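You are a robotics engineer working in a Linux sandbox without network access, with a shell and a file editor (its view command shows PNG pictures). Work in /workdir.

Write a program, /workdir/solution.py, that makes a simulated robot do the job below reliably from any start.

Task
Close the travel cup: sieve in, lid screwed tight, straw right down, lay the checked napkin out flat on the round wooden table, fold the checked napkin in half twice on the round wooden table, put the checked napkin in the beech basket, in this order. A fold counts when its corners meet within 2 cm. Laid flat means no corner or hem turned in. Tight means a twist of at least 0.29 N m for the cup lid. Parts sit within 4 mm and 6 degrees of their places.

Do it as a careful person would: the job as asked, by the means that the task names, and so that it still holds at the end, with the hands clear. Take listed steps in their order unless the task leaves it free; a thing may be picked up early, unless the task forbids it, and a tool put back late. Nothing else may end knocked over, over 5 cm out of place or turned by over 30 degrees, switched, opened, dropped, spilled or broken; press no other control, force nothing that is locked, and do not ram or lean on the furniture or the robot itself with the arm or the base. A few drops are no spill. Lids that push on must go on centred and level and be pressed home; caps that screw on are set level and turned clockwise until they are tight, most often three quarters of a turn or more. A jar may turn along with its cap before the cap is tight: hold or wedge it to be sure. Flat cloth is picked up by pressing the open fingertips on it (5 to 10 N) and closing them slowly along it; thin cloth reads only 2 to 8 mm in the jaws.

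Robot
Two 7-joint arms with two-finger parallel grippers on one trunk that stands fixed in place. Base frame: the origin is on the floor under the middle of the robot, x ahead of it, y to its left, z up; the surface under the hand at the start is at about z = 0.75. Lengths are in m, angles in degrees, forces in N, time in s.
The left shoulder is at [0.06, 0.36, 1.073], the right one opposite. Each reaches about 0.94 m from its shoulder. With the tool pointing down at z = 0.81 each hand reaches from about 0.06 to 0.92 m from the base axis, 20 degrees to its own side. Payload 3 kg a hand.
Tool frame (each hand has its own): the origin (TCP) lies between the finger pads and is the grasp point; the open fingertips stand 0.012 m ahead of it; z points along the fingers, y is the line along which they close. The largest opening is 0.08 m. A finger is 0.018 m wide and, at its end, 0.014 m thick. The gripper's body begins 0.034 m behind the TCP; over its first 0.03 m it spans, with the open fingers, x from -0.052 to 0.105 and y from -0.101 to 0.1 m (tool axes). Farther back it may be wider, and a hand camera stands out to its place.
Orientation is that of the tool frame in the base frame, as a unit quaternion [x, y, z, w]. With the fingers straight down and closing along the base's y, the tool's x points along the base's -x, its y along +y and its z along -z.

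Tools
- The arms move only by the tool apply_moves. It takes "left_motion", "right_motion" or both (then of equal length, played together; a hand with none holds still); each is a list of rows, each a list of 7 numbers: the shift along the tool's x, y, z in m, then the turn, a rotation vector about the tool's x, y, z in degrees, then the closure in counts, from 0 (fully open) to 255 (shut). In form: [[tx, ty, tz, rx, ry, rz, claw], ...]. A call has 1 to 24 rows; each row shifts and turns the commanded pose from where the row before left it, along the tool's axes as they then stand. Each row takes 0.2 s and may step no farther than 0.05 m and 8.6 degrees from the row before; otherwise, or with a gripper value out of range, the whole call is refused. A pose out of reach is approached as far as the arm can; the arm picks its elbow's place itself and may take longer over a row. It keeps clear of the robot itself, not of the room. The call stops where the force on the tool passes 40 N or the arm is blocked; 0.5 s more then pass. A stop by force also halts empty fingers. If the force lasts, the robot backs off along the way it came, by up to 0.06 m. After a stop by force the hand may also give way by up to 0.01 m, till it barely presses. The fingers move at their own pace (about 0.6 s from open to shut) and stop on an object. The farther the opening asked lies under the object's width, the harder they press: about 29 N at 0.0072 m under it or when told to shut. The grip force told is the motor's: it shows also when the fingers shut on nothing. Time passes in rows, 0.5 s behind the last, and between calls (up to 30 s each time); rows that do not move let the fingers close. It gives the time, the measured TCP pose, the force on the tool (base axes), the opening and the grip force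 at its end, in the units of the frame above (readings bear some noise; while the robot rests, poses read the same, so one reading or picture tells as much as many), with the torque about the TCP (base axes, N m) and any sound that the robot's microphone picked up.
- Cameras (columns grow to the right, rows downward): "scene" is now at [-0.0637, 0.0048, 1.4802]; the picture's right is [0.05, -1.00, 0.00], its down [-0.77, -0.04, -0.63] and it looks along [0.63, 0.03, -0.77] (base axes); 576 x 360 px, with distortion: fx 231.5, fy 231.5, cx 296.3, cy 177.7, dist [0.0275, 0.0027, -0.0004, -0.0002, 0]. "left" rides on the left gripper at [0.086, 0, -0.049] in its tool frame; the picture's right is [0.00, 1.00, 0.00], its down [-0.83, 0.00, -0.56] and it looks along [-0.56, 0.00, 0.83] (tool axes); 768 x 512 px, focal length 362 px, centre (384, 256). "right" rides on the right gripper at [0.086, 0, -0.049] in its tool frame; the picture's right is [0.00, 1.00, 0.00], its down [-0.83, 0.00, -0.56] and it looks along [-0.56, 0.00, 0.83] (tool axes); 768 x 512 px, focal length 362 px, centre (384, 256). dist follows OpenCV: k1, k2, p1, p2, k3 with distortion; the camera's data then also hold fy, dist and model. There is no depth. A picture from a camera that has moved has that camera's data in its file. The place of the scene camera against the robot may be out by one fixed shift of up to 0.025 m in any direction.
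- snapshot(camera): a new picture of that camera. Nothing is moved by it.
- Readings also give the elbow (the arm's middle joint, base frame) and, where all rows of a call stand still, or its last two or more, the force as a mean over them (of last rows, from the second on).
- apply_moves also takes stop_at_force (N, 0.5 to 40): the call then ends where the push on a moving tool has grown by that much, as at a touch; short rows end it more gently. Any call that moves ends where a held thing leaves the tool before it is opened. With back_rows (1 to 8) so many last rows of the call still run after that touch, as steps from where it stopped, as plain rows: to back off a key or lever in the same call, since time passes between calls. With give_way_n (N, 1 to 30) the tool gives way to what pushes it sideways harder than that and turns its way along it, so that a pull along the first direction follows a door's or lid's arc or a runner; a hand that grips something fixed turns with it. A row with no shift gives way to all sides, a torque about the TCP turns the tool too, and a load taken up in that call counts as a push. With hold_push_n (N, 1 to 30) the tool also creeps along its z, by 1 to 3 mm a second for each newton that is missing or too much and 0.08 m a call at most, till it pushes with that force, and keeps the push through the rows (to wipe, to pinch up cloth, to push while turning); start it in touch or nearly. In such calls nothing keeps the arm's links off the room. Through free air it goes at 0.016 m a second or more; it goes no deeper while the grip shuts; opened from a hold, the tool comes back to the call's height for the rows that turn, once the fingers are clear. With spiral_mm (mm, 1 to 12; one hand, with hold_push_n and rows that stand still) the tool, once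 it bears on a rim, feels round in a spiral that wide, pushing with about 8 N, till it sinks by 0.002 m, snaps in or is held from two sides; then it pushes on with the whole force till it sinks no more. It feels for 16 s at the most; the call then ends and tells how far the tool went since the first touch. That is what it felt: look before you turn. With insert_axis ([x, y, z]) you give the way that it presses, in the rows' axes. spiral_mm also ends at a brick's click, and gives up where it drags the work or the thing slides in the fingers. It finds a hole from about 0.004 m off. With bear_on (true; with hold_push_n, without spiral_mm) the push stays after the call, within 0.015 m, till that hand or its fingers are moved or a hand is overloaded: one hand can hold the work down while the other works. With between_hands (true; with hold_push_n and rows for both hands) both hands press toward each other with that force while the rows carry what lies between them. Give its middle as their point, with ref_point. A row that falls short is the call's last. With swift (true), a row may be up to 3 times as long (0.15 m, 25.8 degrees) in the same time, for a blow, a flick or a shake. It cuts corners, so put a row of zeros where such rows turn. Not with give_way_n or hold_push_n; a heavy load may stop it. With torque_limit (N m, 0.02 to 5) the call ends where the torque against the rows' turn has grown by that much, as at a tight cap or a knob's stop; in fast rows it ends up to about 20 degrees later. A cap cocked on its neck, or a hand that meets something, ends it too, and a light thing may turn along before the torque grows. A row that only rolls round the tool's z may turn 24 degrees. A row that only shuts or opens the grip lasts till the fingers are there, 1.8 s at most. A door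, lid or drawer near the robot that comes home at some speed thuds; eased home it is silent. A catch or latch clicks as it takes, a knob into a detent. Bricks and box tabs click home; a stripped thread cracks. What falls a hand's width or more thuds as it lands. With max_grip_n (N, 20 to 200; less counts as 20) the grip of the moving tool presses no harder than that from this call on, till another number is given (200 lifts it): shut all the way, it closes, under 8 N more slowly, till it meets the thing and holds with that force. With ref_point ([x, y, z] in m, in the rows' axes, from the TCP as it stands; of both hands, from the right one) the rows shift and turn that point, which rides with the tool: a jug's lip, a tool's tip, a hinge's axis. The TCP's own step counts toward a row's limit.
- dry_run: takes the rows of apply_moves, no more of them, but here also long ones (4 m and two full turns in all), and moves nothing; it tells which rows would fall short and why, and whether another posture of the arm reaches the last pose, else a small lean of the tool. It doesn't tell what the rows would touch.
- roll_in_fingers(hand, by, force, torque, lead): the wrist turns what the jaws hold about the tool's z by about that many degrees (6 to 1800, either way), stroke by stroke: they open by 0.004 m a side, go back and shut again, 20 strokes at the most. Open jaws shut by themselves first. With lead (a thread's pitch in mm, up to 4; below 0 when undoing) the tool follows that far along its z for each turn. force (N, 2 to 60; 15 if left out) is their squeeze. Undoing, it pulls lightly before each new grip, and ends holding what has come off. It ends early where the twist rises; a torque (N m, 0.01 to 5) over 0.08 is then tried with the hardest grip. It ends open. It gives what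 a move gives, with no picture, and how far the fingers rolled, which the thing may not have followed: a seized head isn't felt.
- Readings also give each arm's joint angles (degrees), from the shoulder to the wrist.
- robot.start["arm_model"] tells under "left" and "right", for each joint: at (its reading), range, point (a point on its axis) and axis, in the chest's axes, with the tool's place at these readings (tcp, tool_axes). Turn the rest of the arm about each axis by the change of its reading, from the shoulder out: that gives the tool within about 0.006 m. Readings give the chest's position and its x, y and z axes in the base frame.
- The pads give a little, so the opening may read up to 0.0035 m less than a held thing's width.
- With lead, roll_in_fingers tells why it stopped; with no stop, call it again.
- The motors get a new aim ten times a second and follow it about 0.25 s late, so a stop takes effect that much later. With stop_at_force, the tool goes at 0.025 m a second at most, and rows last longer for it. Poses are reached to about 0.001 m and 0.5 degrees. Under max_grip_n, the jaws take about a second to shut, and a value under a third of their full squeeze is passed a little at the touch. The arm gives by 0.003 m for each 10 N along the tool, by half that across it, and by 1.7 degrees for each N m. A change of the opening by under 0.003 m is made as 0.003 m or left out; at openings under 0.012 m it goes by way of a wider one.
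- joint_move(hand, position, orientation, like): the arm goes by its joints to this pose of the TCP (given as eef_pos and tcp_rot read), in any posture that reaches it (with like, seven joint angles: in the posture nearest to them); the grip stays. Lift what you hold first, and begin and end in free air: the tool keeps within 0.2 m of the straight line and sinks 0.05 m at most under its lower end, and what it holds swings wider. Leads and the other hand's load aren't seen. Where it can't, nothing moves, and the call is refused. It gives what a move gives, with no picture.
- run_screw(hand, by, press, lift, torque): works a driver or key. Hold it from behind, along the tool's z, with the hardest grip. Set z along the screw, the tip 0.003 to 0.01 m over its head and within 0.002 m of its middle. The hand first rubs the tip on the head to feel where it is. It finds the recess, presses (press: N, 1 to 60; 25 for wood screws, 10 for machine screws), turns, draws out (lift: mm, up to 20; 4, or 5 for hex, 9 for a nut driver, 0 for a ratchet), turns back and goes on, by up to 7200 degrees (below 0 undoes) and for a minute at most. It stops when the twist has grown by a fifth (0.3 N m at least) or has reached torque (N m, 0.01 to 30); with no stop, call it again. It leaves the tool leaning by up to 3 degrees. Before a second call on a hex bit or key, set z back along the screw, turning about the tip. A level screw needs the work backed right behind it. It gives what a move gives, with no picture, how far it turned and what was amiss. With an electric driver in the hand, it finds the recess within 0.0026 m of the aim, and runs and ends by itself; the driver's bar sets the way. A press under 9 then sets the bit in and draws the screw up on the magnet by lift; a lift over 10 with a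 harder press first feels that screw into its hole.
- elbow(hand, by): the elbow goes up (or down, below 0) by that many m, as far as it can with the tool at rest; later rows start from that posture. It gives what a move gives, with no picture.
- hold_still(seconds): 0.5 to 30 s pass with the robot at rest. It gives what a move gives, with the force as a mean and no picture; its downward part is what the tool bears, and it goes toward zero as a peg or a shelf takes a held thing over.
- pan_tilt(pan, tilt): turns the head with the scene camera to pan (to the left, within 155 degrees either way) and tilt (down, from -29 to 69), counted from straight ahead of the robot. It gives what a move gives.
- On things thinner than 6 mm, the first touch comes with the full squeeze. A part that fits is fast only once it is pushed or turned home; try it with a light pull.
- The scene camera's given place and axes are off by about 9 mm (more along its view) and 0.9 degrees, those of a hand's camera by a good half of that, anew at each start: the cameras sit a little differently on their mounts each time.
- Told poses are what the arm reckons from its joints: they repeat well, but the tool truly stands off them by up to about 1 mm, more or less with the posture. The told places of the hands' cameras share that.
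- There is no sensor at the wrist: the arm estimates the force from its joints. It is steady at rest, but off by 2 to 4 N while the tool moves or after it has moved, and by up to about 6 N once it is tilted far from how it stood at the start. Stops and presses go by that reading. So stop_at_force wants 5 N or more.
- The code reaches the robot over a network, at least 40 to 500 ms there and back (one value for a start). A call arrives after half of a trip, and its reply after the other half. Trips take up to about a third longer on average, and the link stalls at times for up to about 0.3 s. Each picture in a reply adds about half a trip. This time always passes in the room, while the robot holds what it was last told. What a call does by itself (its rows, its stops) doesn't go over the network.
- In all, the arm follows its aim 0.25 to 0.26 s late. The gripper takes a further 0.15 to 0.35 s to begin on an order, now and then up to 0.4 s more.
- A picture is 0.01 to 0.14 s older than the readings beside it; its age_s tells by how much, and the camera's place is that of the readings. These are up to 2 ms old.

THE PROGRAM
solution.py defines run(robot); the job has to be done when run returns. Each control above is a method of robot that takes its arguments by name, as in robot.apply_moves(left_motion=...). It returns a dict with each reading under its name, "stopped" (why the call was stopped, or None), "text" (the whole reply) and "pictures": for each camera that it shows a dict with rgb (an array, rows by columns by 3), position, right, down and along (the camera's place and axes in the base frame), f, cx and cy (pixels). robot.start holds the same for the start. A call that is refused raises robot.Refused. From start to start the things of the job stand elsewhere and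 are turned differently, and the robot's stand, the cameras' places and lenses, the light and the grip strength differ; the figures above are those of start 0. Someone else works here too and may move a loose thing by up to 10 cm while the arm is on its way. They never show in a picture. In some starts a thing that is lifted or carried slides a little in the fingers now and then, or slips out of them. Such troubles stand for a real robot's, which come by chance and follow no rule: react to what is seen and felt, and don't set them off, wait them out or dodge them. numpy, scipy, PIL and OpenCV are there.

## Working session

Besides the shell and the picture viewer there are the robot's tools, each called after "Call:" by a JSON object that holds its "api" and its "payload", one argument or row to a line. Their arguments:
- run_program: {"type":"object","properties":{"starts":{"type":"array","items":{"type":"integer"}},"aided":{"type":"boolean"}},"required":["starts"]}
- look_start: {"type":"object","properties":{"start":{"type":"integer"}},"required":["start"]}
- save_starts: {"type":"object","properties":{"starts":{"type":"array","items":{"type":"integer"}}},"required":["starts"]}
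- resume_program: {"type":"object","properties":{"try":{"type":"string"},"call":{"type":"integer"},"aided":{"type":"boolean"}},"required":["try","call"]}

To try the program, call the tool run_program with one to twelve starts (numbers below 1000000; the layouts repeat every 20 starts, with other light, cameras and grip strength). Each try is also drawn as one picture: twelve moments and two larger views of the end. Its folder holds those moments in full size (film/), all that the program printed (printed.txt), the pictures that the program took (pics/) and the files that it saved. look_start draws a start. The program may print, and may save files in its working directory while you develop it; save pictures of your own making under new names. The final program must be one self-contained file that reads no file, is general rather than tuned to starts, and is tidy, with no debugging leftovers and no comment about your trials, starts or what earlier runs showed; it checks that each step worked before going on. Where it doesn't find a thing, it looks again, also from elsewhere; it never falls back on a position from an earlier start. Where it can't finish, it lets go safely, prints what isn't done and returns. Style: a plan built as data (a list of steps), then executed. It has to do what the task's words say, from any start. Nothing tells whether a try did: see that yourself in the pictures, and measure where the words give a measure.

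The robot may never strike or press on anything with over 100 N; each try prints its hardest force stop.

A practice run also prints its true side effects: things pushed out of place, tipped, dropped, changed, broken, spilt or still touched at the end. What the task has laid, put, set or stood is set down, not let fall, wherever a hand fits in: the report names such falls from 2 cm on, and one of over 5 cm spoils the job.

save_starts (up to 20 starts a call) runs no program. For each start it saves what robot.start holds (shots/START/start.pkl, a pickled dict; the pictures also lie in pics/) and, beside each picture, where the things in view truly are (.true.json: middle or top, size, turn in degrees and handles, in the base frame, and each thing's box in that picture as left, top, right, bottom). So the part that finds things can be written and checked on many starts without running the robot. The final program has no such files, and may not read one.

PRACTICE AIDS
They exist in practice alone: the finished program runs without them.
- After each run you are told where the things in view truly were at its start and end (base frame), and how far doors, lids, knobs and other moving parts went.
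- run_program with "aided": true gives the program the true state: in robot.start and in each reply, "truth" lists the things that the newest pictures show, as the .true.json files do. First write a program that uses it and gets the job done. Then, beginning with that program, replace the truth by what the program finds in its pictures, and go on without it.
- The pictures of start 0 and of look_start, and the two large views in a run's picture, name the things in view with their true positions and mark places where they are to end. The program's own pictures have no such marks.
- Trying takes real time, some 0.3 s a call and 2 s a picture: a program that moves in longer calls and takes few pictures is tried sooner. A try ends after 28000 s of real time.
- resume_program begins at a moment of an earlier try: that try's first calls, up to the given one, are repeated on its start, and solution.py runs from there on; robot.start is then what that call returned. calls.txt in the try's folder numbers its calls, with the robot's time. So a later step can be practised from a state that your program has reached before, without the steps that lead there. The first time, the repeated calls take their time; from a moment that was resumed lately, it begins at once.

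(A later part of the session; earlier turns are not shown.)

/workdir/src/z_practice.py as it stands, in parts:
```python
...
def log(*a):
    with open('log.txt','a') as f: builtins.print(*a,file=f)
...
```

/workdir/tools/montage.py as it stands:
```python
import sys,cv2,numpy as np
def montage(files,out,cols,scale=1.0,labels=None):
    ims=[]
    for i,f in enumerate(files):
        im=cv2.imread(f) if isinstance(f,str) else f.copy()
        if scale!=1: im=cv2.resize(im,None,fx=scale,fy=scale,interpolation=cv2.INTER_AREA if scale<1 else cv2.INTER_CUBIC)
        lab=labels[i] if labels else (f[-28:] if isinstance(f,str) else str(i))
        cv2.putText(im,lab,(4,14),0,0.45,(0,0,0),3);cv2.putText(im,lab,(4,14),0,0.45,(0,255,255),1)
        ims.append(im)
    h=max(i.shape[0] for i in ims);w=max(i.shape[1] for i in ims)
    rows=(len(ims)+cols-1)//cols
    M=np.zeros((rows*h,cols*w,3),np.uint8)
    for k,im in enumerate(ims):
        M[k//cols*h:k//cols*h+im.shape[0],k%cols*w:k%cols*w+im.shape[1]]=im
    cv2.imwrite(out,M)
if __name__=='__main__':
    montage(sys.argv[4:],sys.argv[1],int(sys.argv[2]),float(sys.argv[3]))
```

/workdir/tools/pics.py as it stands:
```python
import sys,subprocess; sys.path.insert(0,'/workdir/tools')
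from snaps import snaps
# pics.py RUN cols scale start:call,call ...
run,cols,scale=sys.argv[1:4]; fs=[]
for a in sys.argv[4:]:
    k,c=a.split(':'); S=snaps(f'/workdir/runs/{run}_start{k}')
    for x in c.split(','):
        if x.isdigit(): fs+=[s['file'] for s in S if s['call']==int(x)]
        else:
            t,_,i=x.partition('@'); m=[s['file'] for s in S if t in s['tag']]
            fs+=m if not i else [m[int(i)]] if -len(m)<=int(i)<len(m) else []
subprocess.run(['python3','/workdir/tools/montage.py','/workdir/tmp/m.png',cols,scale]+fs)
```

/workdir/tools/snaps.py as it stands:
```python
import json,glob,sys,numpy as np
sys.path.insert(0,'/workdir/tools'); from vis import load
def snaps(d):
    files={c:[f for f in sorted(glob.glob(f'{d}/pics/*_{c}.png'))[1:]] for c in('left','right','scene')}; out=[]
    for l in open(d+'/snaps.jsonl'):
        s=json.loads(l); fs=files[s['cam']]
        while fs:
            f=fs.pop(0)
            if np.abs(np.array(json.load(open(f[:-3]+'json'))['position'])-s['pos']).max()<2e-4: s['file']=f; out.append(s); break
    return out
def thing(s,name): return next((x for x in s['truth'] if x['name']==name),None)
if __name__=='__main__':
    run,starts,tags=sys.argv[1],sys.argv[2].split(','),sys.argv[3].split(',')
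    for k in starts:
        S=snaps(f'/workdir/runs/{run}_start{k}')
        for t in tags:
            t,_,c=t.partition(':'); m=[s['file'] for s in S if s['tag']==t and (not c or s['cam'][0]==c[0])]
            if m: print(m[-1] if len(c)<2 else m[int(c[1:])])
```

Call:
{"api": "run_program", "payload": {
  "starts": [0,1,2,3,4,5,6,8,9,10,14,15],
  "aided": true
}}

```text
start 0: the program ran to its end; ended at 385 s after 196 calls; force stops 0; side effects: none; picture: runs/035_start0/film.png
truly, at the start (base frame, m): travel cup middle [0.611, -0.141, 0.814], turned -90.0 degrees; pip sieve middle [0.708, -0.143, 0.773], turned -90.0 degrees; drinking straw middle [0.711, -0.056, 0.849], turned -90.0 degrees; cup lid middle [0.611, -0.054, 0.774], turned -90.0 degrees; checked napkin middle [0.548, -0.379, 0.767], its own corners [[0.65, -0.32, 0.752], [0.642, -0.41, 0.751], [0.563, -0.534, 0.751], [0.457, -0.339, 0.752]], 32% lying open; round wooden table top [0.833, -0.381, 0.75], turned -90.0 degrees; beech basket inside top [0.651, -0.656, 0.755], turned -90.0 degrees; cup tray middle [0.656, -0.101, 0.772], turned -90.0 degrees
truly, at the end (base frame, m): travel cup middle [0.611, -0.141, 0.814], turned -90.0 degrees; pip sieve middle [0.708, -0.143, 0.773], turned -90.0 degrees; drinking straw middle [0.711, -0.056, 0.849], turned -90.0 degrees; cup lid middle [0.611, -0.054, 0.774], turned -90.0 degrees; checked napkin middle [0.655, -0.668, 0.758], its own corners [[0.742, -0.741, 0.756], [0.736, -0.74, 0.761], [0.734, -0.738, 0.762], [0.737, -0.739, 0.756]], 27% lying open; round wooden table top [0.833, -0.381, 0.75], turned -90.0 degrees; beech basket inside top [0.651, -0.656, 0.755], turned -90.0 degrees; beech basket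 middle [0.651, -0.656, 0.77], turned -90.0 degrees; cup tray middle [0.656, -0.101, 0.772], turned -90.0 degrees
0; undone 0 t 54; FLAT 0.97 [555,-369]; F1 [[-24,-4],[-3,-9]]; F1 [[-24,-4],[-3,-9]]; F2 21 [3,-17,0],[-6,-4,7],[-9,-1,7] 0.772 [603,-425]; F2 18 [1,-15,0],[-7,-2,6],[-10,-2,7] 0.771 [621,-442]; IN 11 [3,2,0],[-1,1,6],[-6,3,7] 0.779 [733,-740]; IN 10 [5,-2,0],[-1,-1,5],[-3,1,6] 0.78 [737,-739]; undone 0 t 385;

start 1: the program ran to its end; ended at 396 s after 184 calls; force stops 1, the hardest at 40 N; side effects: none; picture: runs/035_start1/film.png
truly, at the start (base frame, m): travel cup middle [0.661, -0.041, 0.814], turned -90.0 degrees; pip sieve middle [0.758, -0.043, 0.773], turned -90.0 degrees; drinking straw middle [0.761, 0.044, 0.849], turned -90.0 degrees; cup lid middle [0.661, 0.046, 0.774], turned -90.0 degrees; checked napkin middle [0.598, -0.279, 0.767], its own corners [[0.7, -0.22, 0.752], [0.692, -0.31, 0.751], [0.613, -0.434, 0.751], [0.507, -0.239, 0.752]], 32% lying open; round wooden table top [0.883, -0.281, 0.75], turned -90.0 degrees; beech basket inside top [0.701, -0.556, 0.755], turned -90.0 degrees; cup tray middle [0.706, -0.001, 0.772], turned -90.0 degrees
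truly, at the end (base frame, m): travel cup middle [0.661, -0.041, 0.814], turned -90.0 degrees; drinking straw middle [0.761, 0.044, 0.849], turned -90.0 degrees; cup lid middle [0.661, 0.046, 0.774], turned -90.0 degrees; checked napkin middle [0.501, -0.422, 0.754], its own corners [[0.389, -0.477, 0.744], [0.386, -0.46, 0.749], [0.569, -0.398, 0.757], [0.456, -0.493, 0.751]], 26% lying open; round wooden table top [0.883, -0.281, 0.75], turned -90.0 degrees; beech basket inside top [0.701, -0.556, 0.755], turned -90.0 degrees; beech basket middle [0.701, -0.556, 0.77], turned -90.0 degrees; cup tray middle [0.706, -0.001, 0.772], turned -90.0 degrees
1; undone 0 t 56; FLAT 0.99 [561,-372]; F1 [[-73,-8],[3,8]]; F1 [[-73,-8],[3,8]]; F2 206 [13,-68,0],[-20,-74,6],[-153,54,13] 0.784 [657,-376]; CHECK SAYS NO; F2 196 [26,-62,0],[18,-72,1],[-148,27,10] 0.783 [680,-367]; Could not put the napkin in the basket: the right hand fell short of its place; undone 2 t 396;

start 2: the program ran to its end; ended at 406 s after 206 calls; force stops 0; side effects: none; picture: runs/035_start2/film.png
truly, at the start (base frame, m): travel cup middle [0.611, -0.141, 0.814], turned -90.0 degrees; pip sieve middle [0.708, -0.143, 0.773], turned -90.0 degrees; drinking straw middle [0.711, -0.056, 0.849], turned -90.0 degrees; cup lid middle [0.611, -0.054, 0.774], turned -90.0 degrees; checked napkin middle [0.548, -0.379, 0.767], its own corners [[0.65, -0.32, 0.752], [0.642, -0.41, 0.751], [0.563, -0.534, 0.751], [0.457, -0.339, 0.752]], 32% lying open; round wooden table top [0.833, -0.381, 0.75], turned -90.0 degrees; beech basket inside top [0.651, -0.656, 0.755], turned -90.0 degrees; cup tray middle [0.656, -0.101, 0.772], turned -90.0 degrees
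truly, at the end (base frame, m): travel cup middle [0.632, -0.135, 0.814], turned -87.0 degrees; drinking straw middle [0.711, -0.056, 0.849], turned -90.0 degrees; cup lid middle [0.611, -0.054, 0.774], turned -90.0 degrees; checked napkin middle [0.636, -0.677, 0.758], its own corners [[0.55, -0.754, 0.761], [0.563, -0.734, 0.767], [0.566, -0.735, 0.767], [0.551, -0.754, 0.76]], 26% lying open; round wooden table top [0.833, -0.381, 0.75], turned -90.0 degrees; beech basket inside top [0.651, -0.656, 0.755], turned -90.0 degrees; beech basket middle [0.651, -0.656, 0.77], turned -90.0 degrees; cup tray middle [0.656, -0.101, 0.772], turned -90.0 degrees
2; undone 0 t 54; FLAT 0.98 [552,-369]; F1 [[-7,-3],[-1,-8]]; F1 [[-7,-3],[-1,-8]]; F2 32 [3,-5,0],[-19,3,12],[-23,6,15] 0.767 [622,-415]; F2 19 [1,-4,0],[-15,0,9],[-14,3,10] 0.766 [671,-408]; IN 26 [-1,0,1],[12,20,7],[15,19,7] 0.773 [551,-754]; CHECK SAYS NO; IN 26 [-1,0,1],[12,20,7],[15,19,7] 0.773 [551,-754]; CHECK SAYS NO; undone 0 t 406;

start 3: the program ran to its end; ended at 428 s after 191 calls; force stops 0; side effects: none; picture: runs/035_start3/film.png
truly, at the start (base frame, m): travel cup middle [0.611, -0.141, 0.814], turned -90.0 degrees; pip sieve middle [0.708, -0.143, 0.773], turned -90.0 degrees; drinking straw middle [0.711, -0.056, 0.849], turned -90.0 degrees; cup lid middle [0.611, -0.054, 0.774], turned -90.0 degrees; checked napkin middle [0.548, -0.379, 0.767], its own corners [[0.65, -0.32, 0.752], [0.642, -0.41, 0.751], [0.563, -0.534, 0.751], [0.457, -0.339, 0.752]], 32% lying open; round wooden table top [0.833, -0.381, 0.75], turned -90.0 degrees; beech basket inside top [0.651, -0.656, 0.755], turned -90.0 degrees; cup tray middle [0.656, -0.101, 0.772], turned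 -90.0 degrees
truly, at the end (base frame, m): travel cup middle [0.611, -0.141, 0.814], turned -90.0 degrees; pip sieve middle [0.708, -0.143, 0.773], turned -90.0 degrees; drinking straw middle [0.711, -0.056, 0.849], turned -90.0 degrees; cup lid middle [0.611, -0.054, 0.774], turned -90.0 degrees; checked napkin middle [0.643, -0.661, 0.759], its own corners [[0.726, -0.728, 0.756], [0.677, -0.738, 0.775], [0.671, -0.727, 0.782], [0.721, -0.729, 0.756]], 26% lying open; round wooden table top [0.833, -0.381, 0.75], turned -90.0 degrees; beech basket inside top [0.651, -0.656, 0.755], turned -90.0 degrees; beech basket middle [0.651, -0.656, 0.77], turned -90.0 degrees; cup tray middle [0.656, -0.101, 0.772], turned -90.0 degrees
3; undone 0 t 62; FLAT 0.97 [546,-368]; F1 [[-8,-5],[-7,-4]]; F1 [[-8,-5],[-7,-4]]; F2 30 [5,-6,0],[-6,10,23],[-17,1,17] 0.776 [604,-407]; CHECK SAYS NO; F2 56 [5,-1,0],[-39,-3,33],[-42,-4,31] 0.784 [648,-418]; IN 61 [5,1,0],[-44,-9,19],[-50,2,26] 0.782 [721,-729]; CHECK SAYS NO; IN 61 [5,1,0],[-44,-9,19],[-50,2,26] 0.782 [721,-729]; undone 0 t 427;

start 4: the program ran to its end; ended at 459 s after 196 calls; force stops 0; side effects: none; picture: runs/035_start4/film.png
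truly, at the start (base frame, m): travel cup middle [0.611, -0.091, 0.814], turned -90.0 degrees; pip sieve middle [0.708, -0.093, 0.773], turned -90.0 degrees; drinking straw middle [0.711, -0.006, 0.849], turned -90.0 degrees; cup lid middle [0.611, -0.004, 0.774], turned -90.0 degrees; checked napkin middle [0.548, -0.329, 0.767], its own corners [[0.65, -0.27, 0.752], [0.642, -0.36, 0.751], [0.563, -0.484, 0.751], [0.457, -0.289, 0.752]], 32% lying open; round wooden table top [0.833, -0.331, 0.75], turned -90.0 degrees; beech basket inside top [0.651, -0.606, 0.755], turned -90.0 degrees
truly, at the end (base frame, m): travel cup middle [0.611, -0.091, 0.814], turned -90.0 degrees; drinking straw middle [0.711, -0.006, 0.849], turned -90.0 degrees; cup lid middle [0.611, -0.004, 0.774], turned -90.0 degrees; checked napkin middle [0.657, -0.619, 0.758], its own corners [[0.746, -0.694, 0.756], [0.732, -0.693, 0.761], [0.73, -0.689, 0.763], [0.72, -0.678, 0.756]], 27% lying open; round wooden table top [0.833, -0.331, 0.75], turned -90.0 degrees; beech basket inside top [0.651, -0.606, 0.755], turned -90.0 degrees; beech basket middle [0.651, -0.606, 0.77], turned -90.0 degrees; cup tray middle [0.656, -0.051, 0.772], turned -90.0 degrees
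4; undone 0 t 66; FLAT 0.96 [557,-369]; F1 [[-7,-5],[-3,-7]]; F1 [[-7,-5],[-3,-7]]; F2 17 [4,-5,0],[-8,-2,2],[-10,5,3] 0.77 [655,-445]; F2 16 [4,-4,0],[-8,-2,2],[-11,2,3] 0.77 [702,-437]; IN 31 [26,-16,0],[12,-15,5],[10,-11,7] 0.776 [720,-728]; IN 31 [26,-16,0],[12,-15,5],[10,-11,7] 0.776 [720,-728]; CHECK SAYS NO; undone 0 t 458;

start 5: the program ran to its end; ended at 432 s after 212 calls; force stops 0; side effects: none; picture: runs/035_start5/film.png
truly, at the start (base frame, m): travel cup middle [0.661, -0.191, 0.814], turned -90.0 degrees; pip sieve middle [0.758, -0.193, 0.773], turned -90.0 degrees; drinking straw middle [0.761, -0.106, 0.849], turned -90.0 degrees; cup lid middle [0.661, -0.104, 0.774], turned -90.0 degrees; checked napkin middle [0.598, -0.429, 0.767], its own corners [[0.7, -0.37, 0.752], [0.692, -0.46, 0.751], [0.613, -0.584, 0.751], [0.507, -0.389, 0.752]], 32% lying open; round wooden table top [0.883, -0.431, 0.75], turned -90.0 degrees; beech basket inside top [0.701, -0.706, 0.755], turned -90.0 degrees
truly, at the end (base frame, m): travel cup middle [0.661, -0.191, 0.814], turned -90.0 degrees; pip sieve middle [0.758, -0.193, 0.773], turned -90.0 degrees; drinking straw middle [0.761, -0.106, 0.849], turned -90.0 degrees; cup lid middle [0.661, -0.104, 0.774], turned -90.0 degrees; checked napkin middle [0.704, -0.715, 0.76], its own corners [[0.785, -0.781, 0.756], [0.771, -0.789, 0.756], [0.779, -0.791, 0.756], [0.764, -0.768, 0.755]], 25% lying open; round wooden table top [0.883, -0.431, 0.75], turned -90.0 degrees; beech basket inside top [0.701, -0.706, 0.755], turned -90.0 degrees; beech basket middle [0.701, -0.706, 0.77], turned -90.0 degrees; cup tray middle [0.706, -0.151, 0.772], turned -90.0 degrees
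5; undone 0 t 54; FLAT 0.97 [549,-367]; F1 [[-3,-6],[-3,-10]]; F1 [[-3,-6],[-3,-10]]; F2 26 [2,-3,0],[-22,3,9],[-17,9,9] 0.773 [558,-364]; CHECK SAYS NO; F2 19 [2,-3,0],[-16,-4,5],[-15,-3,6] 0.773 [613,-360]; CHECK SAYS NO; IN 25 [22,-12,1],[3,-22,1],[7,-24,2] 0.788 [707,-716]; IN 27 [21,-13,1],[7,-21,1],[15,-23,1] 0.788 [714,-718]; undone 0 t 432;

start 6: the program ran to its end; ended at 420 s after 207 calls; force stops 0; side effects: none; picture: runs/035_start6/film.png
truly, at the start (base frame, m): travel cup middle [0.611, -0.141, 0.814], turned -90.0 degrees; pip sieve middle [0.708, -0.143, 0.773], turned -90.0 degrees; drinking straw middle [0.711, -0.056, 0.849], turned -90.0 degrees; cup lid middle [0.611, -0.054, 0.774], turned -90.0 degrees; checked napkin middle [0.548, -0.379, 0.767], its own corners [[0.65, -0.32, 0.752], [0.642, -0.41, 0.751], [0.563, -0.534, 0.751], [0.457, -0.339, 0.752]], 32% lying open; round wooden table top [0.833, -0.381, 0.75], turned -90.0 degrees; beech basket inside top [0.651, -0.656, 0.755], turned -90.0 degrees; cup tray middle [0.656, -0.101, 0.772], turned -90.0 degrees
truly, at the end (base frame, m): travel cup middle [0.611, -0.141, 0.814], turned -90.0 degrees; pip sieve middle [0.708, -0.143, 0.773], turned -90.0 degrees; drinking straw middle [0.711, -0.056, 0.849], turned -90.0 degrees; cup lid middle [0.611, -0.054, 0.774], turned -90.0 degrees; checked napkin middle [0.635, -0.672, 0.757], its own corners [[0.554, -0.753, 0.756], [0.589, -0.719, 0.758], [0.562, -0.741, 0.761], [0.552, -0.747, 0.756]], 27% lying open; round wooden table top [0.833, -0.381, 0.75], turned -90.0 degrees; beech basket inside top [0.651, -0.656, 0.755], turned -90.0 degrees; beech basket middle [0.651, -0.656, 0.77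], turned -90.0 degrees; cup tray middle [0.656, -0.101, 0.772], turned -90.0 degrees
6; undone 0 t 57; FLAT 0.98 [544,-370]; F1 [[-4,-14],[-2,0]]; F1 [[-4,-14],[-2,0]]; F2 50 [13,-2,0],[-27,23,18],[-9,5,28] 0.779 [598,-411]; F2 48 [12,1,0],[-28,28,4],[-3,2,11] 0.768 [632,-408]; IN 49 [2,-6,0],[37,28,2],[10,6,5] 0.768 [552,-747]; IN 49 [2,-6,0],[37,28,2],[10,6,5] 0.768 [552,-747]; undone 0 t 420;

start 8: the program ran to its end; ended at 371 s after 155 calls; force stops 0; side effects: none; picture: runs/035_start8/film.png
truly, at the start (base frame, m): travel cup middle [0.611, -0.141, 0.814], turned -90.0 degrees; pip sieve middle [0.708, -0.143, 0.773], turned -90.0 degrees; drinking straw middle [0.711, -0.056, 0.849], turned -90.0 degrees; cup lid middle [0.611, -0.054, 0.774], turned -90.0 degrees; checked napkin middle [0.548, -0.379, 0.767], its own corners [[0.65, -0.32, 0.752], [0.642, -0.41, 0.751], [0.563, -0.534, 0.751], [0.457, -0.339, 0.752]], 32% lying open; round wooden table top [0.833, -0.381, 0.75], turned -90.0 degrees; beech basket inside top [0.651, -0.656, 0.755], turned -90.0 degrees; cup tray middle [0.656, -0.101, 0.772], turned -90.0 degrees
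truly, at the end (base frame, m): travel cup middle [0.611, -0.141, 0.814], turned -90.0 degrees; pip sieve middle [0.708, -0.143, 0.773], turned -90.0 degrees; drinking straw middle [0.711, -0.056, 0.849], turned -90.0 degrees; cup lid middle [0.611, -0.054, 0.774], turned -90.0 degrees; checked napkin middle [0.657, -0.664, 0.758], its own corners [[0.73, -0.735, 0.756], [0.734, -0.748, 0.756], [0.729, -0.745, 0.767], [0.714, -0.722, 0.755]], 27% lying open; round wooden table top [0.833, -0.381, 0.75], turned -90.0 degrees; beech basket inside top [0.651, -0.656, 0.755], turned -90.0 degrees; beech basket middle [0.651, -0.656, 0.77], turned -90.0 degrees; cup tray middle [0.656, -0.101, 0.772], turned -90.0 degrees
8; undone 0 t 64; FLAT 0.98 [553,-369]; F1 [[-5,-8],[-3,-9]]; F1 [[-5,-8],[-3,-9]]; F2 19 [8,-4,0],[3,-6,2],[-3,2,14] 0.765 [597,-419]; F2 19 [8,-4,0],[3,-6,2],[-3,2,14] 0.765 [597,-419]; IN 33 [16,-13,1],[20,-26,1],[15,-23,12] 0.77 [714,-722]; IN 33 [16,-13,1],[20,-26,1],[15,-23,12] 0.77 [714,-722]; undone 0 t 371;

start 9: the program ran to its end; ended at 256 s after 107 calls; force stops 0; side effects: none; picture: runs/035_start9/film.png
truly, at the start (base frame, m): travel cup middle [0.661, -0.091, 0.814], turned -90.0 degrees; pip sieve middle [0.758, -0.093, 0.773], turned -90.0 degrees; drinking straw middle [0.761, -0.006, 0.849], turned -90.0 degrees; cup lid middle [0.661, -0.004, 0.774], turned -90.0 degrees; checked napkin middle [0.598, -0.329, 0.767], its own corners [[0.7, -0.27, 0.752], [0.692, -0.36, 0.751], [0.613, -0.484, 0.751], [0.507, -0.289, 0.752]], 32% lying open; round wooden table top [0.883, -0.331, 0.75], turned -90.0 degrees; beech basket inside top [0.701, -0.606, 0.755], turned -90.0 degrees
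truly, at the end (base frame, m): travel cup middle [0.661, -0.091, 0.814], turned -90.0 degrees; pip sieve middle [0.758, -0.093, 0.773], turned -90.0 degrees; drinking straw middle [0.761, -0.006, 0.849], turned -90.0 degrees; cup lid middle [0.661, -0.004, 0.774], turned -90.0 degrees; checked napkin middle [0.585, -0.297, 0.753], its own corners [[0.753, -0.374, 0.751], [0.436, -0.381, 0.756], [0.441, -0.374, 0.754], [0.749, -0.368, 0.751]], 49% lying open; cup tray middle [0.706, -0.051, 0.772], turned -90.0 degrees; beech basket middle [0.701, -0.606, 0.77], turned -90.0 degrees
9; undone 0 t 63; FLAT 0.99 [554,-368]; F1 [[-7,-5],[-5,-8]]; F1 [[-7,-5],[-5,-8]]; Could not fold the napkin twice: the cloth is not in the jaws; undone 4 t 256;

start 10: the program ran to its end; ended at 239 s after 111 calls; force stops 1, the hardest at 40 N; side effects: none; picture: runs/035_start10/film.png
truly, at the start (base frame, m): travel cup middle [0.511, -0.041, 0.814], turned -90.0 degrees; pip sieve middle [0.608, -0.043, 0.773], turned -90.0 degrees; drinking straw middle [0.611, 0.044, 0.849], turned -90.0 degrees; cup lid middle [0.511, 0.046, 0.774], turned -90.0 degrees; checked napkin middle [0.448, -0.279, 0.767], its own corners [[0.55, -0.22, 0.752], [0.542, -0.31, 0.751], [0.463, -0.434, 0.751], [0.357, -0.239, 0.752]], 32% lying open; round wooden table top [0.733, -0.281, 0.75], turned -90.0 degrees; beech basket inside top [0.551, -0.556, 0.755], turned -90.0 degrees; cup tray middle [0.556, -0.001, 0.772], turned -90.0 degrees
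truly, at the end (base frame, m): travel cup middle [0.511, -0.041, 0.814], turned -90.0 degrees; pip sieve middle [0.608, -0.043, 0.773], turned -90.0 degrees; drinking straw middle [0.611, 0.044, 0.849], turned -90.0 degrees; cup lid middle [0.511, 0.046, 0.774], turned -90.0 degrees; checked napkin middle [0.511, -0.263, 0.754], its own corners [[0.674, -0.344, 0.751], [0.381, -0.339, 0.755], [0.393, -0.334, 0.751], [0.668, -0.336, 0.751]], 43% lying open; cup tray middle [0.556, -0.001, 0.772], turned -90.0 degrees; beech basket middle [0.551, -0.556, 0.77], turned -90.0 degrees
10; undone 0 t 54; FLAT 0.96 [558,-369]; F1 [[-8,-6],[-5,-9]]; F1 [[-8,-6],[-5,-9]]; Could not fold the napkin twice: the cloth is not in the jaws; undone 4 t 239;

start 14: the program ran to its end; ended at 176 s after 74 calls; force stops 1, the hardest at 40 N; side effects: none; picture: runs/035_start14/film.png
truly, at the start (base frame, m): travel cup middle [0.611, -0.141, 0.814], turned -90.0 degrees; pip sieve middle [0.708, -0.143, 0.773], turned -90.0 degrees; drinking straw middle [0.711, -0.056, 0.849], turned -90.0 degrees; cup lid middle [0.611, -0.054, 0.774], turned -90.0 degrees; checked napkin middle [0.548, -0.379, 0.767], its own corners [[0.65, -0.32, 0.752], [0.642, -0.41, 0.751], [0.563, -0.534, 0.751], [0.457, -0.339, 0.752]], 32% lying open; round wooden table top [0.833, -0.381, 0.75], turned -90.0 degrees; beech basket inside top [0.651, -0.656, 0.755], turned -90.0 degrees; cup tray middle [0.656, -0.101, 0.772], turned -90.0 degrees
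truly, at the end (base frame, m): travel cup middle [0.611, -0.141, 0.814], turned -90.0 degrees; pip sieve middle [0.708, -0.143, 0.773], turned -90.0 degrees; drinking straw middle [0.711, -0.056, 0.849], turned -90.0 degrees; cup lid middle [0.611, -0.054, 0.774], turned -90.0 degrees; checked napkin middle [0.556, -0.369, 0.751], its own corners [[0.724, -0.201, 0.751], [0.716, -0.533, 0.751], [0.383, -0.524, 0.751], [0.393, -0.216, 0.751]], 96% lying open; round wooden table top [0.833, -0.381, 0.75], turned -90.0 degrees; beech basket inside top [0.651, -0.656, 0.755], turned -90.0 degrees; cup tray middle [0.656, -0.101, 0.772], turned -90.0 degrees; beech basket middle [0.651, -0.656, 0.77], turned -90.0 degrees
14; undone 0 t 67; FLAT 0.96 [556,-369]; Could not fold the napkin once: a move was stopped: stopped in row 1 (right hand): the force on the tool passed its limit at 40 N (the readings are from after the stop); undone 6 t 176;

start 15: the program ran to its end; ended at 336 s after 146 calls; force stops 0; side effects: none; picture: runs/035_start15/film.png
truly, at the start (base frame, m): travel cup middle [0.711, -0.141, 0.814], turned -90.0 degrees; pip sieve middle [0.808, -0.143, 0.773], turned -90.0 degrees; drinking straw middle [0.811, -0.056, 0.849], turned -90.0 degrees; cup lid middle [0.711, -0.054, 0.774], turned -90.0 degrees; checked napkin middle [0.648, -0.379, 0.767], its own corners [[0.75, -0.32, 0.752], [0.742, -0.41, 0.751], [0.663, -0.534, 0.751], [0.557, -0.339, 0.752]], 32% lying open; round wooden table top [0.933, -0.381, 0.75], turned -90.0 degrees; beech basket inside top [0.751, -0.656, 0.755], turned -90.0 degrees; cup tray middle [0.756, -0.101, 0.772], turned -90.0 degrees; blue striped towel middle [0.505, 0.299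, 0.619], its own corners [[0.395, 0.35, 0.601], [0.428, 0.234, 0.601], [0.59, 0.3, 0.638], [0.619, 0.356, 0.603]], 25% lying open
truly, at the end (base frame, m): travel cup middle [0.711, -0.141, 0.814], turned -90.0 degrees; drinking straw middle [0.811, -0.056, 0.849], turned -90.0 degrees; cup lid middle [0.711, -0.054, 0.774], turned -90.0 degrees; checked napkin middle [0.581, -0.288, 0.754], its own corners [[0.679, -0.359, 0.751], [0.659, -0.348, 0.757], [0.609, -0.37, 0.761], [0.673, -0.359, 0.751]], 26% lying open; round wooden table top [0.933, -0.381, 0.75], turned -90.0 degrees; beech basket inside top [0.751, -0.656, 0.755], turned -90.0 degrees; cup tray middle [0.756, -0.101, 0.772], turned -90.0 degrees
15; undone 0 t 60; FLAT 0.98 [543,-368]; F1 [[-3,-6],[-3,-9]]; F1 [[-3,-6],[-3,-9]]; F2 67 [6,-1,0],[-18,5,15],[-60,-8,12] 0.773 [564,-361]; Could not even out the napkin's second fold: the top layer's corner is not to be seen; undone 3 t 336;
```

```bash
cd /workdir; cat > tools/says.sh <<'EOF'
#!/bin/bash
for d in /workdir/runs/$1_start*; do echo "== ${d##*start}: $(grep -h '^SAY\|^HEMS' $d/log.txt | sed 's/^SAY //; s/^HEMS \(\[[^]]*\]\).*/h\1/' | tail -n +2 | tr '\n' ' ' | cut -c1-${2:-900})"; done
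EOF
chmod +x tools/says.sh; tools/says.sh 035
```

```text
== 0: undone 0 t 54 FLAT 0.97 [555,-369] F1 [[-24,-4],[-3,-9]] h[0,1] h[0,8] h[1,1] h[0,8] F1 [[-24,-4],[-3,-9]] F2 21 [3,-17,0],[-6,-4,7],[-9,-1,7] 0.772 [603,-425] h[11,16] h[11,12] h[12,12] h[13,12] h[12,12] F2 18 [1,-15,0],[-7,-2,6],[-10,-2,7] 0.771 [621,-442] IN 11 [3,2,0],[-1,1,6],[-6,3,7] 0.779 [733,-740] h[12,7] h[9,8] h[8,9] IN 10 [5,-2,0],[-1,-1,5],[-3,1,6] 0.78 [737,-739] undone 0 t 385 
== 1: undone 0 t 56 FLAT 0.99 [561,-372] F1 [[-73,-8],[3,8]] h[0,1] h[-4,1] h[0,1] h[-4,5] F1 [[-73,-8],[3,8]] F2 206 [13,-68,0],[-20,-74,6],[-153,54,13] 0.784 [657,-376] CHECK SAYS NO h[30,9] h[16,10] h[13,9] h[12,11] h[10,11] F2 196 [26,-62,0],[18,-72,1],[-148,27,10] 0.783 [680,-367] Could not put the napkin in the basket: the right hand fell short of its place undone 2 t 396 
== 10: undone 0 t 54 FLAT 0.96 [558,-369] F1 [[-8,-6],[-5,-9]] h[1,1] h[0,9] h[0,2] h[0,10] F1 [[-8,-6],[-5,-9]] Could not fold the napkin twice: the cloth is not in the jaws undone 4 t 239 
== 14: undone 0 t 67 FLAT 0.96 [556,-369] Could not fold the napkin once: a move was stopped: stopped in row 1 (right hand): the force on the tool passed its limit at 40 N (the readings are from after the stop) undone 6 t 176 
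== 15: undone 0 t 60 FLAT 0.98 [543,-368] F1 [[-3,-6],[-3,-9]] h[1,1] h[0,10] h[1,1] h[3,10] F1 [[-3,-6],[-3,-9]] F2 67 [6,-1,0],[-18,5,15],[-60,-8,12] 0.773 [564,-361] h[12,11] Could not even out the napkin's second fold: the top layer's corner is not to be seen undone 3 t 336 
== 2: undone 0 t 54 FLAT 0.98 [552,-369] F1 [[-7,-3],[-1,-8]] h[0,2] h[3,10] h[0,2] h[3,10] F1 [[-7,-3],[-1,-8]] F2 32 [3,-5,0],[-19,3,12],[-23,6,15] 0.767 [622,-415] h[24,10] h[17,12] h[14,12] h[13,11] h[13,11] F2 19 [1,-4,0],[-15,0,9],[-14,3,10] 0.766 [671,-408] IN 26 [-1,0,1],[12,20,7],[15,19,7] 0.773 [551,-754] CHECK SAYS NO h[17,13] h[17,14] h[16,13] h[16,13] h[17,14] IN 26 [-1,0,1],[12,20,7],[15,19,7] 0.773 [551,-754] CHECK SAYS NO undone 0 t 406 
== 3: undone 0 t 62 FLAT 0.97 [546,-368] F1 [[-8,-5],[-7,-4]] h[0,-2] h[0,6] h[0,-2] h[0,6] F1 [[-8,-5],[-7,-4]] F2 30 [5,-6,0],[-6,10,23],[-17,1,17] 0.776 [604,-407] CHECK SAYS NO h[43,9] h[6,11] h[9,10] h[9,13] h[12,10] F2 56 [5,-1,0],[-39,-3,33],[-42,-4,31] 0.784 [648,-418] IN 61 [5,1,0],[-44,-9,19],[-50,2,26] 0.782 [721,-729] CHECK SAYS NO h[9,9] h[9,9] IN 61 [5,1,0],[-44,-9,19],[-50,2,26] 0.782 [721,-729] undone 0 t 427 
== 4: undone 0 t 66 FLAT 0.96 [557,-369] F1 [[-7,-5],[-3,-7]] h[1,1] h[1,8] h[1,0] h[1,8] F1 [[-7,-5],[-3,-7]] F2 17 [4,-5,0],[-8,-2,2],[-10,5,3] 0.77 [655,-445] h[17,8] h[16,8] h[14,9] h[14,8] h[14,8] F2 16 [4,-4,0],[-8,-2,2],[-11,2,3] 0.77 [702,-437] IN 31 [26,-16,0],[12,-15,5],[10,-11,7] 0.776 [720,-728] h[17,2] h[17,3] h[17,2] h[17,2] h[17,3] IN 31 [26,-16,0],[12,-15,5],[10,-11,7] 0.776 [720,-728] CHECK SAYS NO undone 0 t 458 
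== 5: undone 0 t 54 FLAT 0.97 [549,-367] F1 [[-3,-6],[-3,-10]] h[1,2] h[3,10] h[1,1] h[3,10] h[1,2] h[3,10] h[1,2] h[3,10] h[1,1] h[3,10] F1 [[-3,-6],[-3,-10]] F2 26 [2,-3,0],[-22,3,9],[-17,9,9] 0.773 [558,-364] CHECK SAYS NO h[18,6] h[20,6] h[17,4] h[16,3] h[18,3] F2 19 [2,-3,0],[-16,-4,5],[-15,-3,6] 0.773 [613,-360] CHECK SAYS NO IN 25 [22,-12,1],[3,-22,1],[7,-24,2] 0.788 [707,-716] h[12,0] h[14,4] h[6,4] h[6,4] IN 27 [21,-13,1],[7,-21,1],[15,-23,1] 0.788 [714,-718] undone 0 t 432 
== 6: undone 0 t 57 FLAT 0.98 [544,-370] F1 [[-4,-14],[-2,0]] h[1,1] h[2,-3] h[1,1] h[2,-3] F1 [[-4,-14],[-2,0]] F2 50 [13,-2,0],[-27,23,18],[-9,5,28] 0.779 [598,-411] h[13,8] h[12,8] h[12,8] h[12,8] h[13,7] F2 48 [12,1,0],[-28,28,4],[-3,2,11] 0.768 [632,-408] IN 49 [2,-6,0],[37,28,2],[10,6,5] 0.768 [552,-747] h[12,10] h[12,11] h[12,11] h[12,11] h[12,11] IN 49 [2,-6,0],[37,28,2],[10,6,5] 0.768 [552,-747] undone 0 t 420 
== 8: undone 0 t 64 FLAT 0.98 [553,-369] F1 [[-5,-8],[-3,-9]] h[0,0] h[1,9] h[1,1] h[2,9] F1 [[-5,-8],[-3,-9]] F2 19 [8,-4,0],[3,-6,2],[-3,2,14] 0.765 [597,-419] h[7,6] h[7,6] F2 19 [8,-4,0],[3,-6,2],[-3,2,14] 0.765 [597,-419] IN 33 [16,-13,1],[20,-26,1],[15,-23,12] 0.77 [714,-722] h[5,2] h[5,2] IN 33 [16,-13,1],[20,-26,1],[15,-23,12] 0.77 [714,-722] undone 0 t 371 
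== 9: undone 0 t 63 FLAT 0.99 [554,-368] F1 [[-7,-5],[-5,-8]] h[1,1] h[0,8] h[0,0] h[0,8] F1 [[-7,-5],[-5,-8]] Could not fold the napkin twice: the cloth is not in the jaws undone 4 t 256 
```

```bash
cd /workdir; sed -i 's/^def say(\*a): builtins.print(\*a,end=.; .); log/def say(*a): log/' src/z_practice.py; grep -n "^def say" src/z_practice.py; python3 tools/pics.py 035 4 0.62 0:is_flat,is_folded_once 1:is_flat,is_folded_once 6:is_folded_once 2:is_folded_once 14:is_flat 3:is_folded_once; for k in 0 1 2 14; do echo $k; sed -n '/STEP fold the napkin once/,/SAY/p' runs/035_start$k/log.txt | sed 's/ q\[[^]]*\]//g; s/<_run_code<_run_module_as_main//; s/<_run_code//' | grep -v "travel\|lift_off" | cut -c1-210; done
```

```text
8:def say(*a): log('SAY',*a)
0
STEP fold the napkin once 67
#70 t146 land<take_up<fold_once l[556,-217,768] F[1,1,1] T0.04 w0.0591 g0 r[551,-524,767] F[0,0,0] T0.12 w0.06 g0 
#71 t147 land<take_up<fold_once l[557,-217,764] F[-1,2,8] T0.01 w0.0593 g0 r[551,-524,764] F[-1,-1,7] T0.14 w0.06 g0 
#72 t151 take_up<fold_once l[558,-218,764] F[0,3,12] T-0.02 w0.0023 g18 r[552,-524,763] F[-1,0,12] T0.02 w0.0023 g18 
#73 t152 take_up<fold_once l[556,-217,772] F[1,1,0] T0.04 w0.0021 g29 r[550,-524,776] F[-1,-1,0] T-0.04 w0.0021 g29 
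#74 t155 fold_once l[562,-213,922] F[0,1,0] T0.06 w0.0021 g29 r[561,-520,922] F[-1,-2,-1] T0.11 w0.0021 g29 
#75 t156 fold_once l[561,-214,922] F[0,1,0] T0.07 w0.0021 g29 r[561,-520,923] F[-1,-2,-1] T0.11 w0.0021 g29 
#76 t160 fold_once l[394,-214,772] F[1,0,1] T0.12 w0.0021 g30 r[394,-520,772] F[1,0,1] T0.03 w0.0021 g29 
#77 t162 fold_once l[362,-214,800] F[0,0,0] T0.1 w0.0301 g0 r[360,-520,800] F[0,-1,-1] T-0.05 w0.0299 g0 
#81 PIC right look<is_folded_once [[542,-195,751],[541,-526,751],[538,-535,751],[518,-199,751]] 0.52 0.764
SAY F1 [[-24,-4],[-3,-9]]
1
STEP fold the napkin once 67
#69 t144 land<slide<fold_once r[419,-373,766] F[0,0,2] T0.1 w0.0799 g0 
#70 t146 land<slide<fold_once r[420,-372,763] F[0,1,10] T-0.03 w0.0799 g0 
#71 t148 slide<fold_once r[351,-372,763] F[5,0,9] T0.04 w0.0799 g0 
#72 t149 slide<fold_once r[349,-373,819] F[3,0,1] T0.03 w0.0799 g0 
#74 PIC right look<fold_once [[665,-205,751],[656,-533,751],[336,-538,736],[330,-208,745]] 0.98 0.756
#76 PIC right look<fold_once [[665,-205,751],[656,-533,751],[336,-538,736],[330,-208,745]] 0.98 0.756
#79 t166 land<take_up<fold_once l[493,-217,767] F[0,1,-1] T0.04 w0.0598 g0 r[491,-523,767] F[1,3,2] T0.09 w0.0601 g0 
#80 t167 land<take_up<fold_once l[495,-217,765] F[-1,3,8] T-0.09 w0.0598 g0 r[490,-523,763] F[0,2,6] T0.02 w0.0601 g0 
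#81 t171 take_up<fold_once l[496,-219,765] F[1,1,12] T-0.17 w0.0022 g18 r[491,-523,763] F[-2,2,18] T0.06 w0.0022 g18 
#82 t172 take_up<fold_once l[494,-217,773] F[-1,1,0] T-0.14 w0.0022 g30 r[490,-523,776] F[2,1,0] T-0.09 w0.0022 g30 
#83 t176 fold_once l[560,-213,922] F[-2,0,1] T-0.08 w0.0022 g30 r[561,-518,923] F[0,1,2] T0.06 w0.0022 g30 
#84 t177 fold_once l[560,-213,922] F[-2,1,0] T-0.02 w0.0022 g30 r[561,-518,923] F[0,1,2] T0.05 w0.0022 g30 
#85 t181 fold_once l[393,-212,773] F[-1,1,2] T-0.13 w0.0022 g30 r[394,-517,772] F[2,0,2] T0.05 w0.0022 g30 
#86 t183 fold_once l[360,-212,800] F[0,2,-2] T-0.11 w0.0302 g0 r[361,-518,800] F[1,2,0] T0.0 w0.0302 g0 
#90 PIC right look<is_folded_once [[543,-194,751],[534,-527,751],[537,-519,751],[470,-202,751]] 0.49 0.772
SAY F1 [[-73,-8],[3,8]]
2
STEP fold the napkin once 69
#72 t148 land<take_up<fold_once l[556,-214,767] F[0,1,1] T-0.03 w0.0598 g0 r[549,-520,767] F[1,-1,0] T-0.08 w0.0601 g0 
#73 t149 land<take_up<fold_once l[556,-214,763] F[-1,2,7] T-0.09 w0.0598 g0 r[550,-520,764] F[-1,0,8] T-0.06 w0.0601 g0 
#74 t154 take_up<fold_once l[557,-215,763] F[-1,2,14] T-0.11 w0.0022 g22 r[550,-520,764] F[1,-1,10] T-0.13 w0.0022 g22 
#75 t155 take_up<fold_once l[555,-214,774] F[2,0,1] T-0.09 w0.0022 g36 r[549,-520,776] F[0,-1,1] T-0.06 w0.0019 g36 
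#76 t157 fold_once l[562,-213,922] F[-1,-1,0] T-0.13 w0.0022 g36 r[561,-518,922] F[2,0,-1] T-0.15 w0.0019 g36 
#77 t158 fold_once l[561,-214,922] F[-1,-1,0] T-0.11 w0.0022 g36 r[561,-518,922] F[1,0,-1] T-0.15 w0.0019 g36 
#78 t162 fold_once l[394,-213,773] F[2,0,3] T-0.01 w0.0022 g36 r[394,-517,772] F[1,0,1] T-0.11 w0.0019 g36 
#79 t165 fold_once l[361,-213,800] F[0,2,-1] T-0.12 w0.0301 g0 r[360,-518,800] F[1,0,1] T-0.07 w0.0301 g0 
#83 PIC right look<is_folded_once [[542,-199,751],[538,-530,752],[537,-538,751],[535,-202,751]] 0.51 0.764
SAY F1 [[-7,-3],[-1,-8]]
14
STEP fold the napkin once 69
#71 t170 land<slide<fold_once r[420,-368,765] F[0,-3,2] T0.08 w0.0779 g0 
#72 t172 land<slide<fold_once r[419,-368,764] F[0,-2,2] T-0.05 w0.0779 g0 
#73 t172 slide<fold_once r[420,-368,764] F[0,-3,5] T-0.16 w0.0779 g0 stopped in row 1 (right hand): the force on the tool passed its limit at 40 N (the readings are from after the stop)
Traceback (most recent call last):
  File "solution.py", line 1484, in fold_once
    self.slide(spot, self.azimuth + 180, OPEN, dict(by=-back * forward, rows=2))
    ~~~~~~~~~~^^^^^^^^^^^^^^^^^^^^^^^^^^^^^^^^^^^^^^^^^^^^^^^^^^^^^^^^^^^^^^^^^^
  File "solution.py", line 1280, in slide
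    self.arms.go("right", *way, dict(rows=1), step=0.012, turn=4, hold_push_n=8.5)
    ~~~~~~~~~~~~^^^^^^^^^^^^^^^^^^^^^^^^^^^^^^^^^^^^^^^^^^^^^^^^^^^^^^^^^^^^^^^^^^
  File "solution.py", line 737, in go
    self.move({hand: way}, **options)
    ~~~~~~~~~^^^^^^^^^^^^^^^^^^^^^^^^
  File "solution.py", line 723, in move
    raise Failed("a move was stopped: " + stop.split(";")[0])
<run_path>.Failed: a move was stopped: stopped in row 1 (right hand): the force on the tool passed its limit at 40 N (the readings are from after the stop)

SAY Could not fold the napkin once: a move was stopped: stopped in row 1 (right hand): the force on the tool passed its limit at 40 N (the readings are from after the stop)
```

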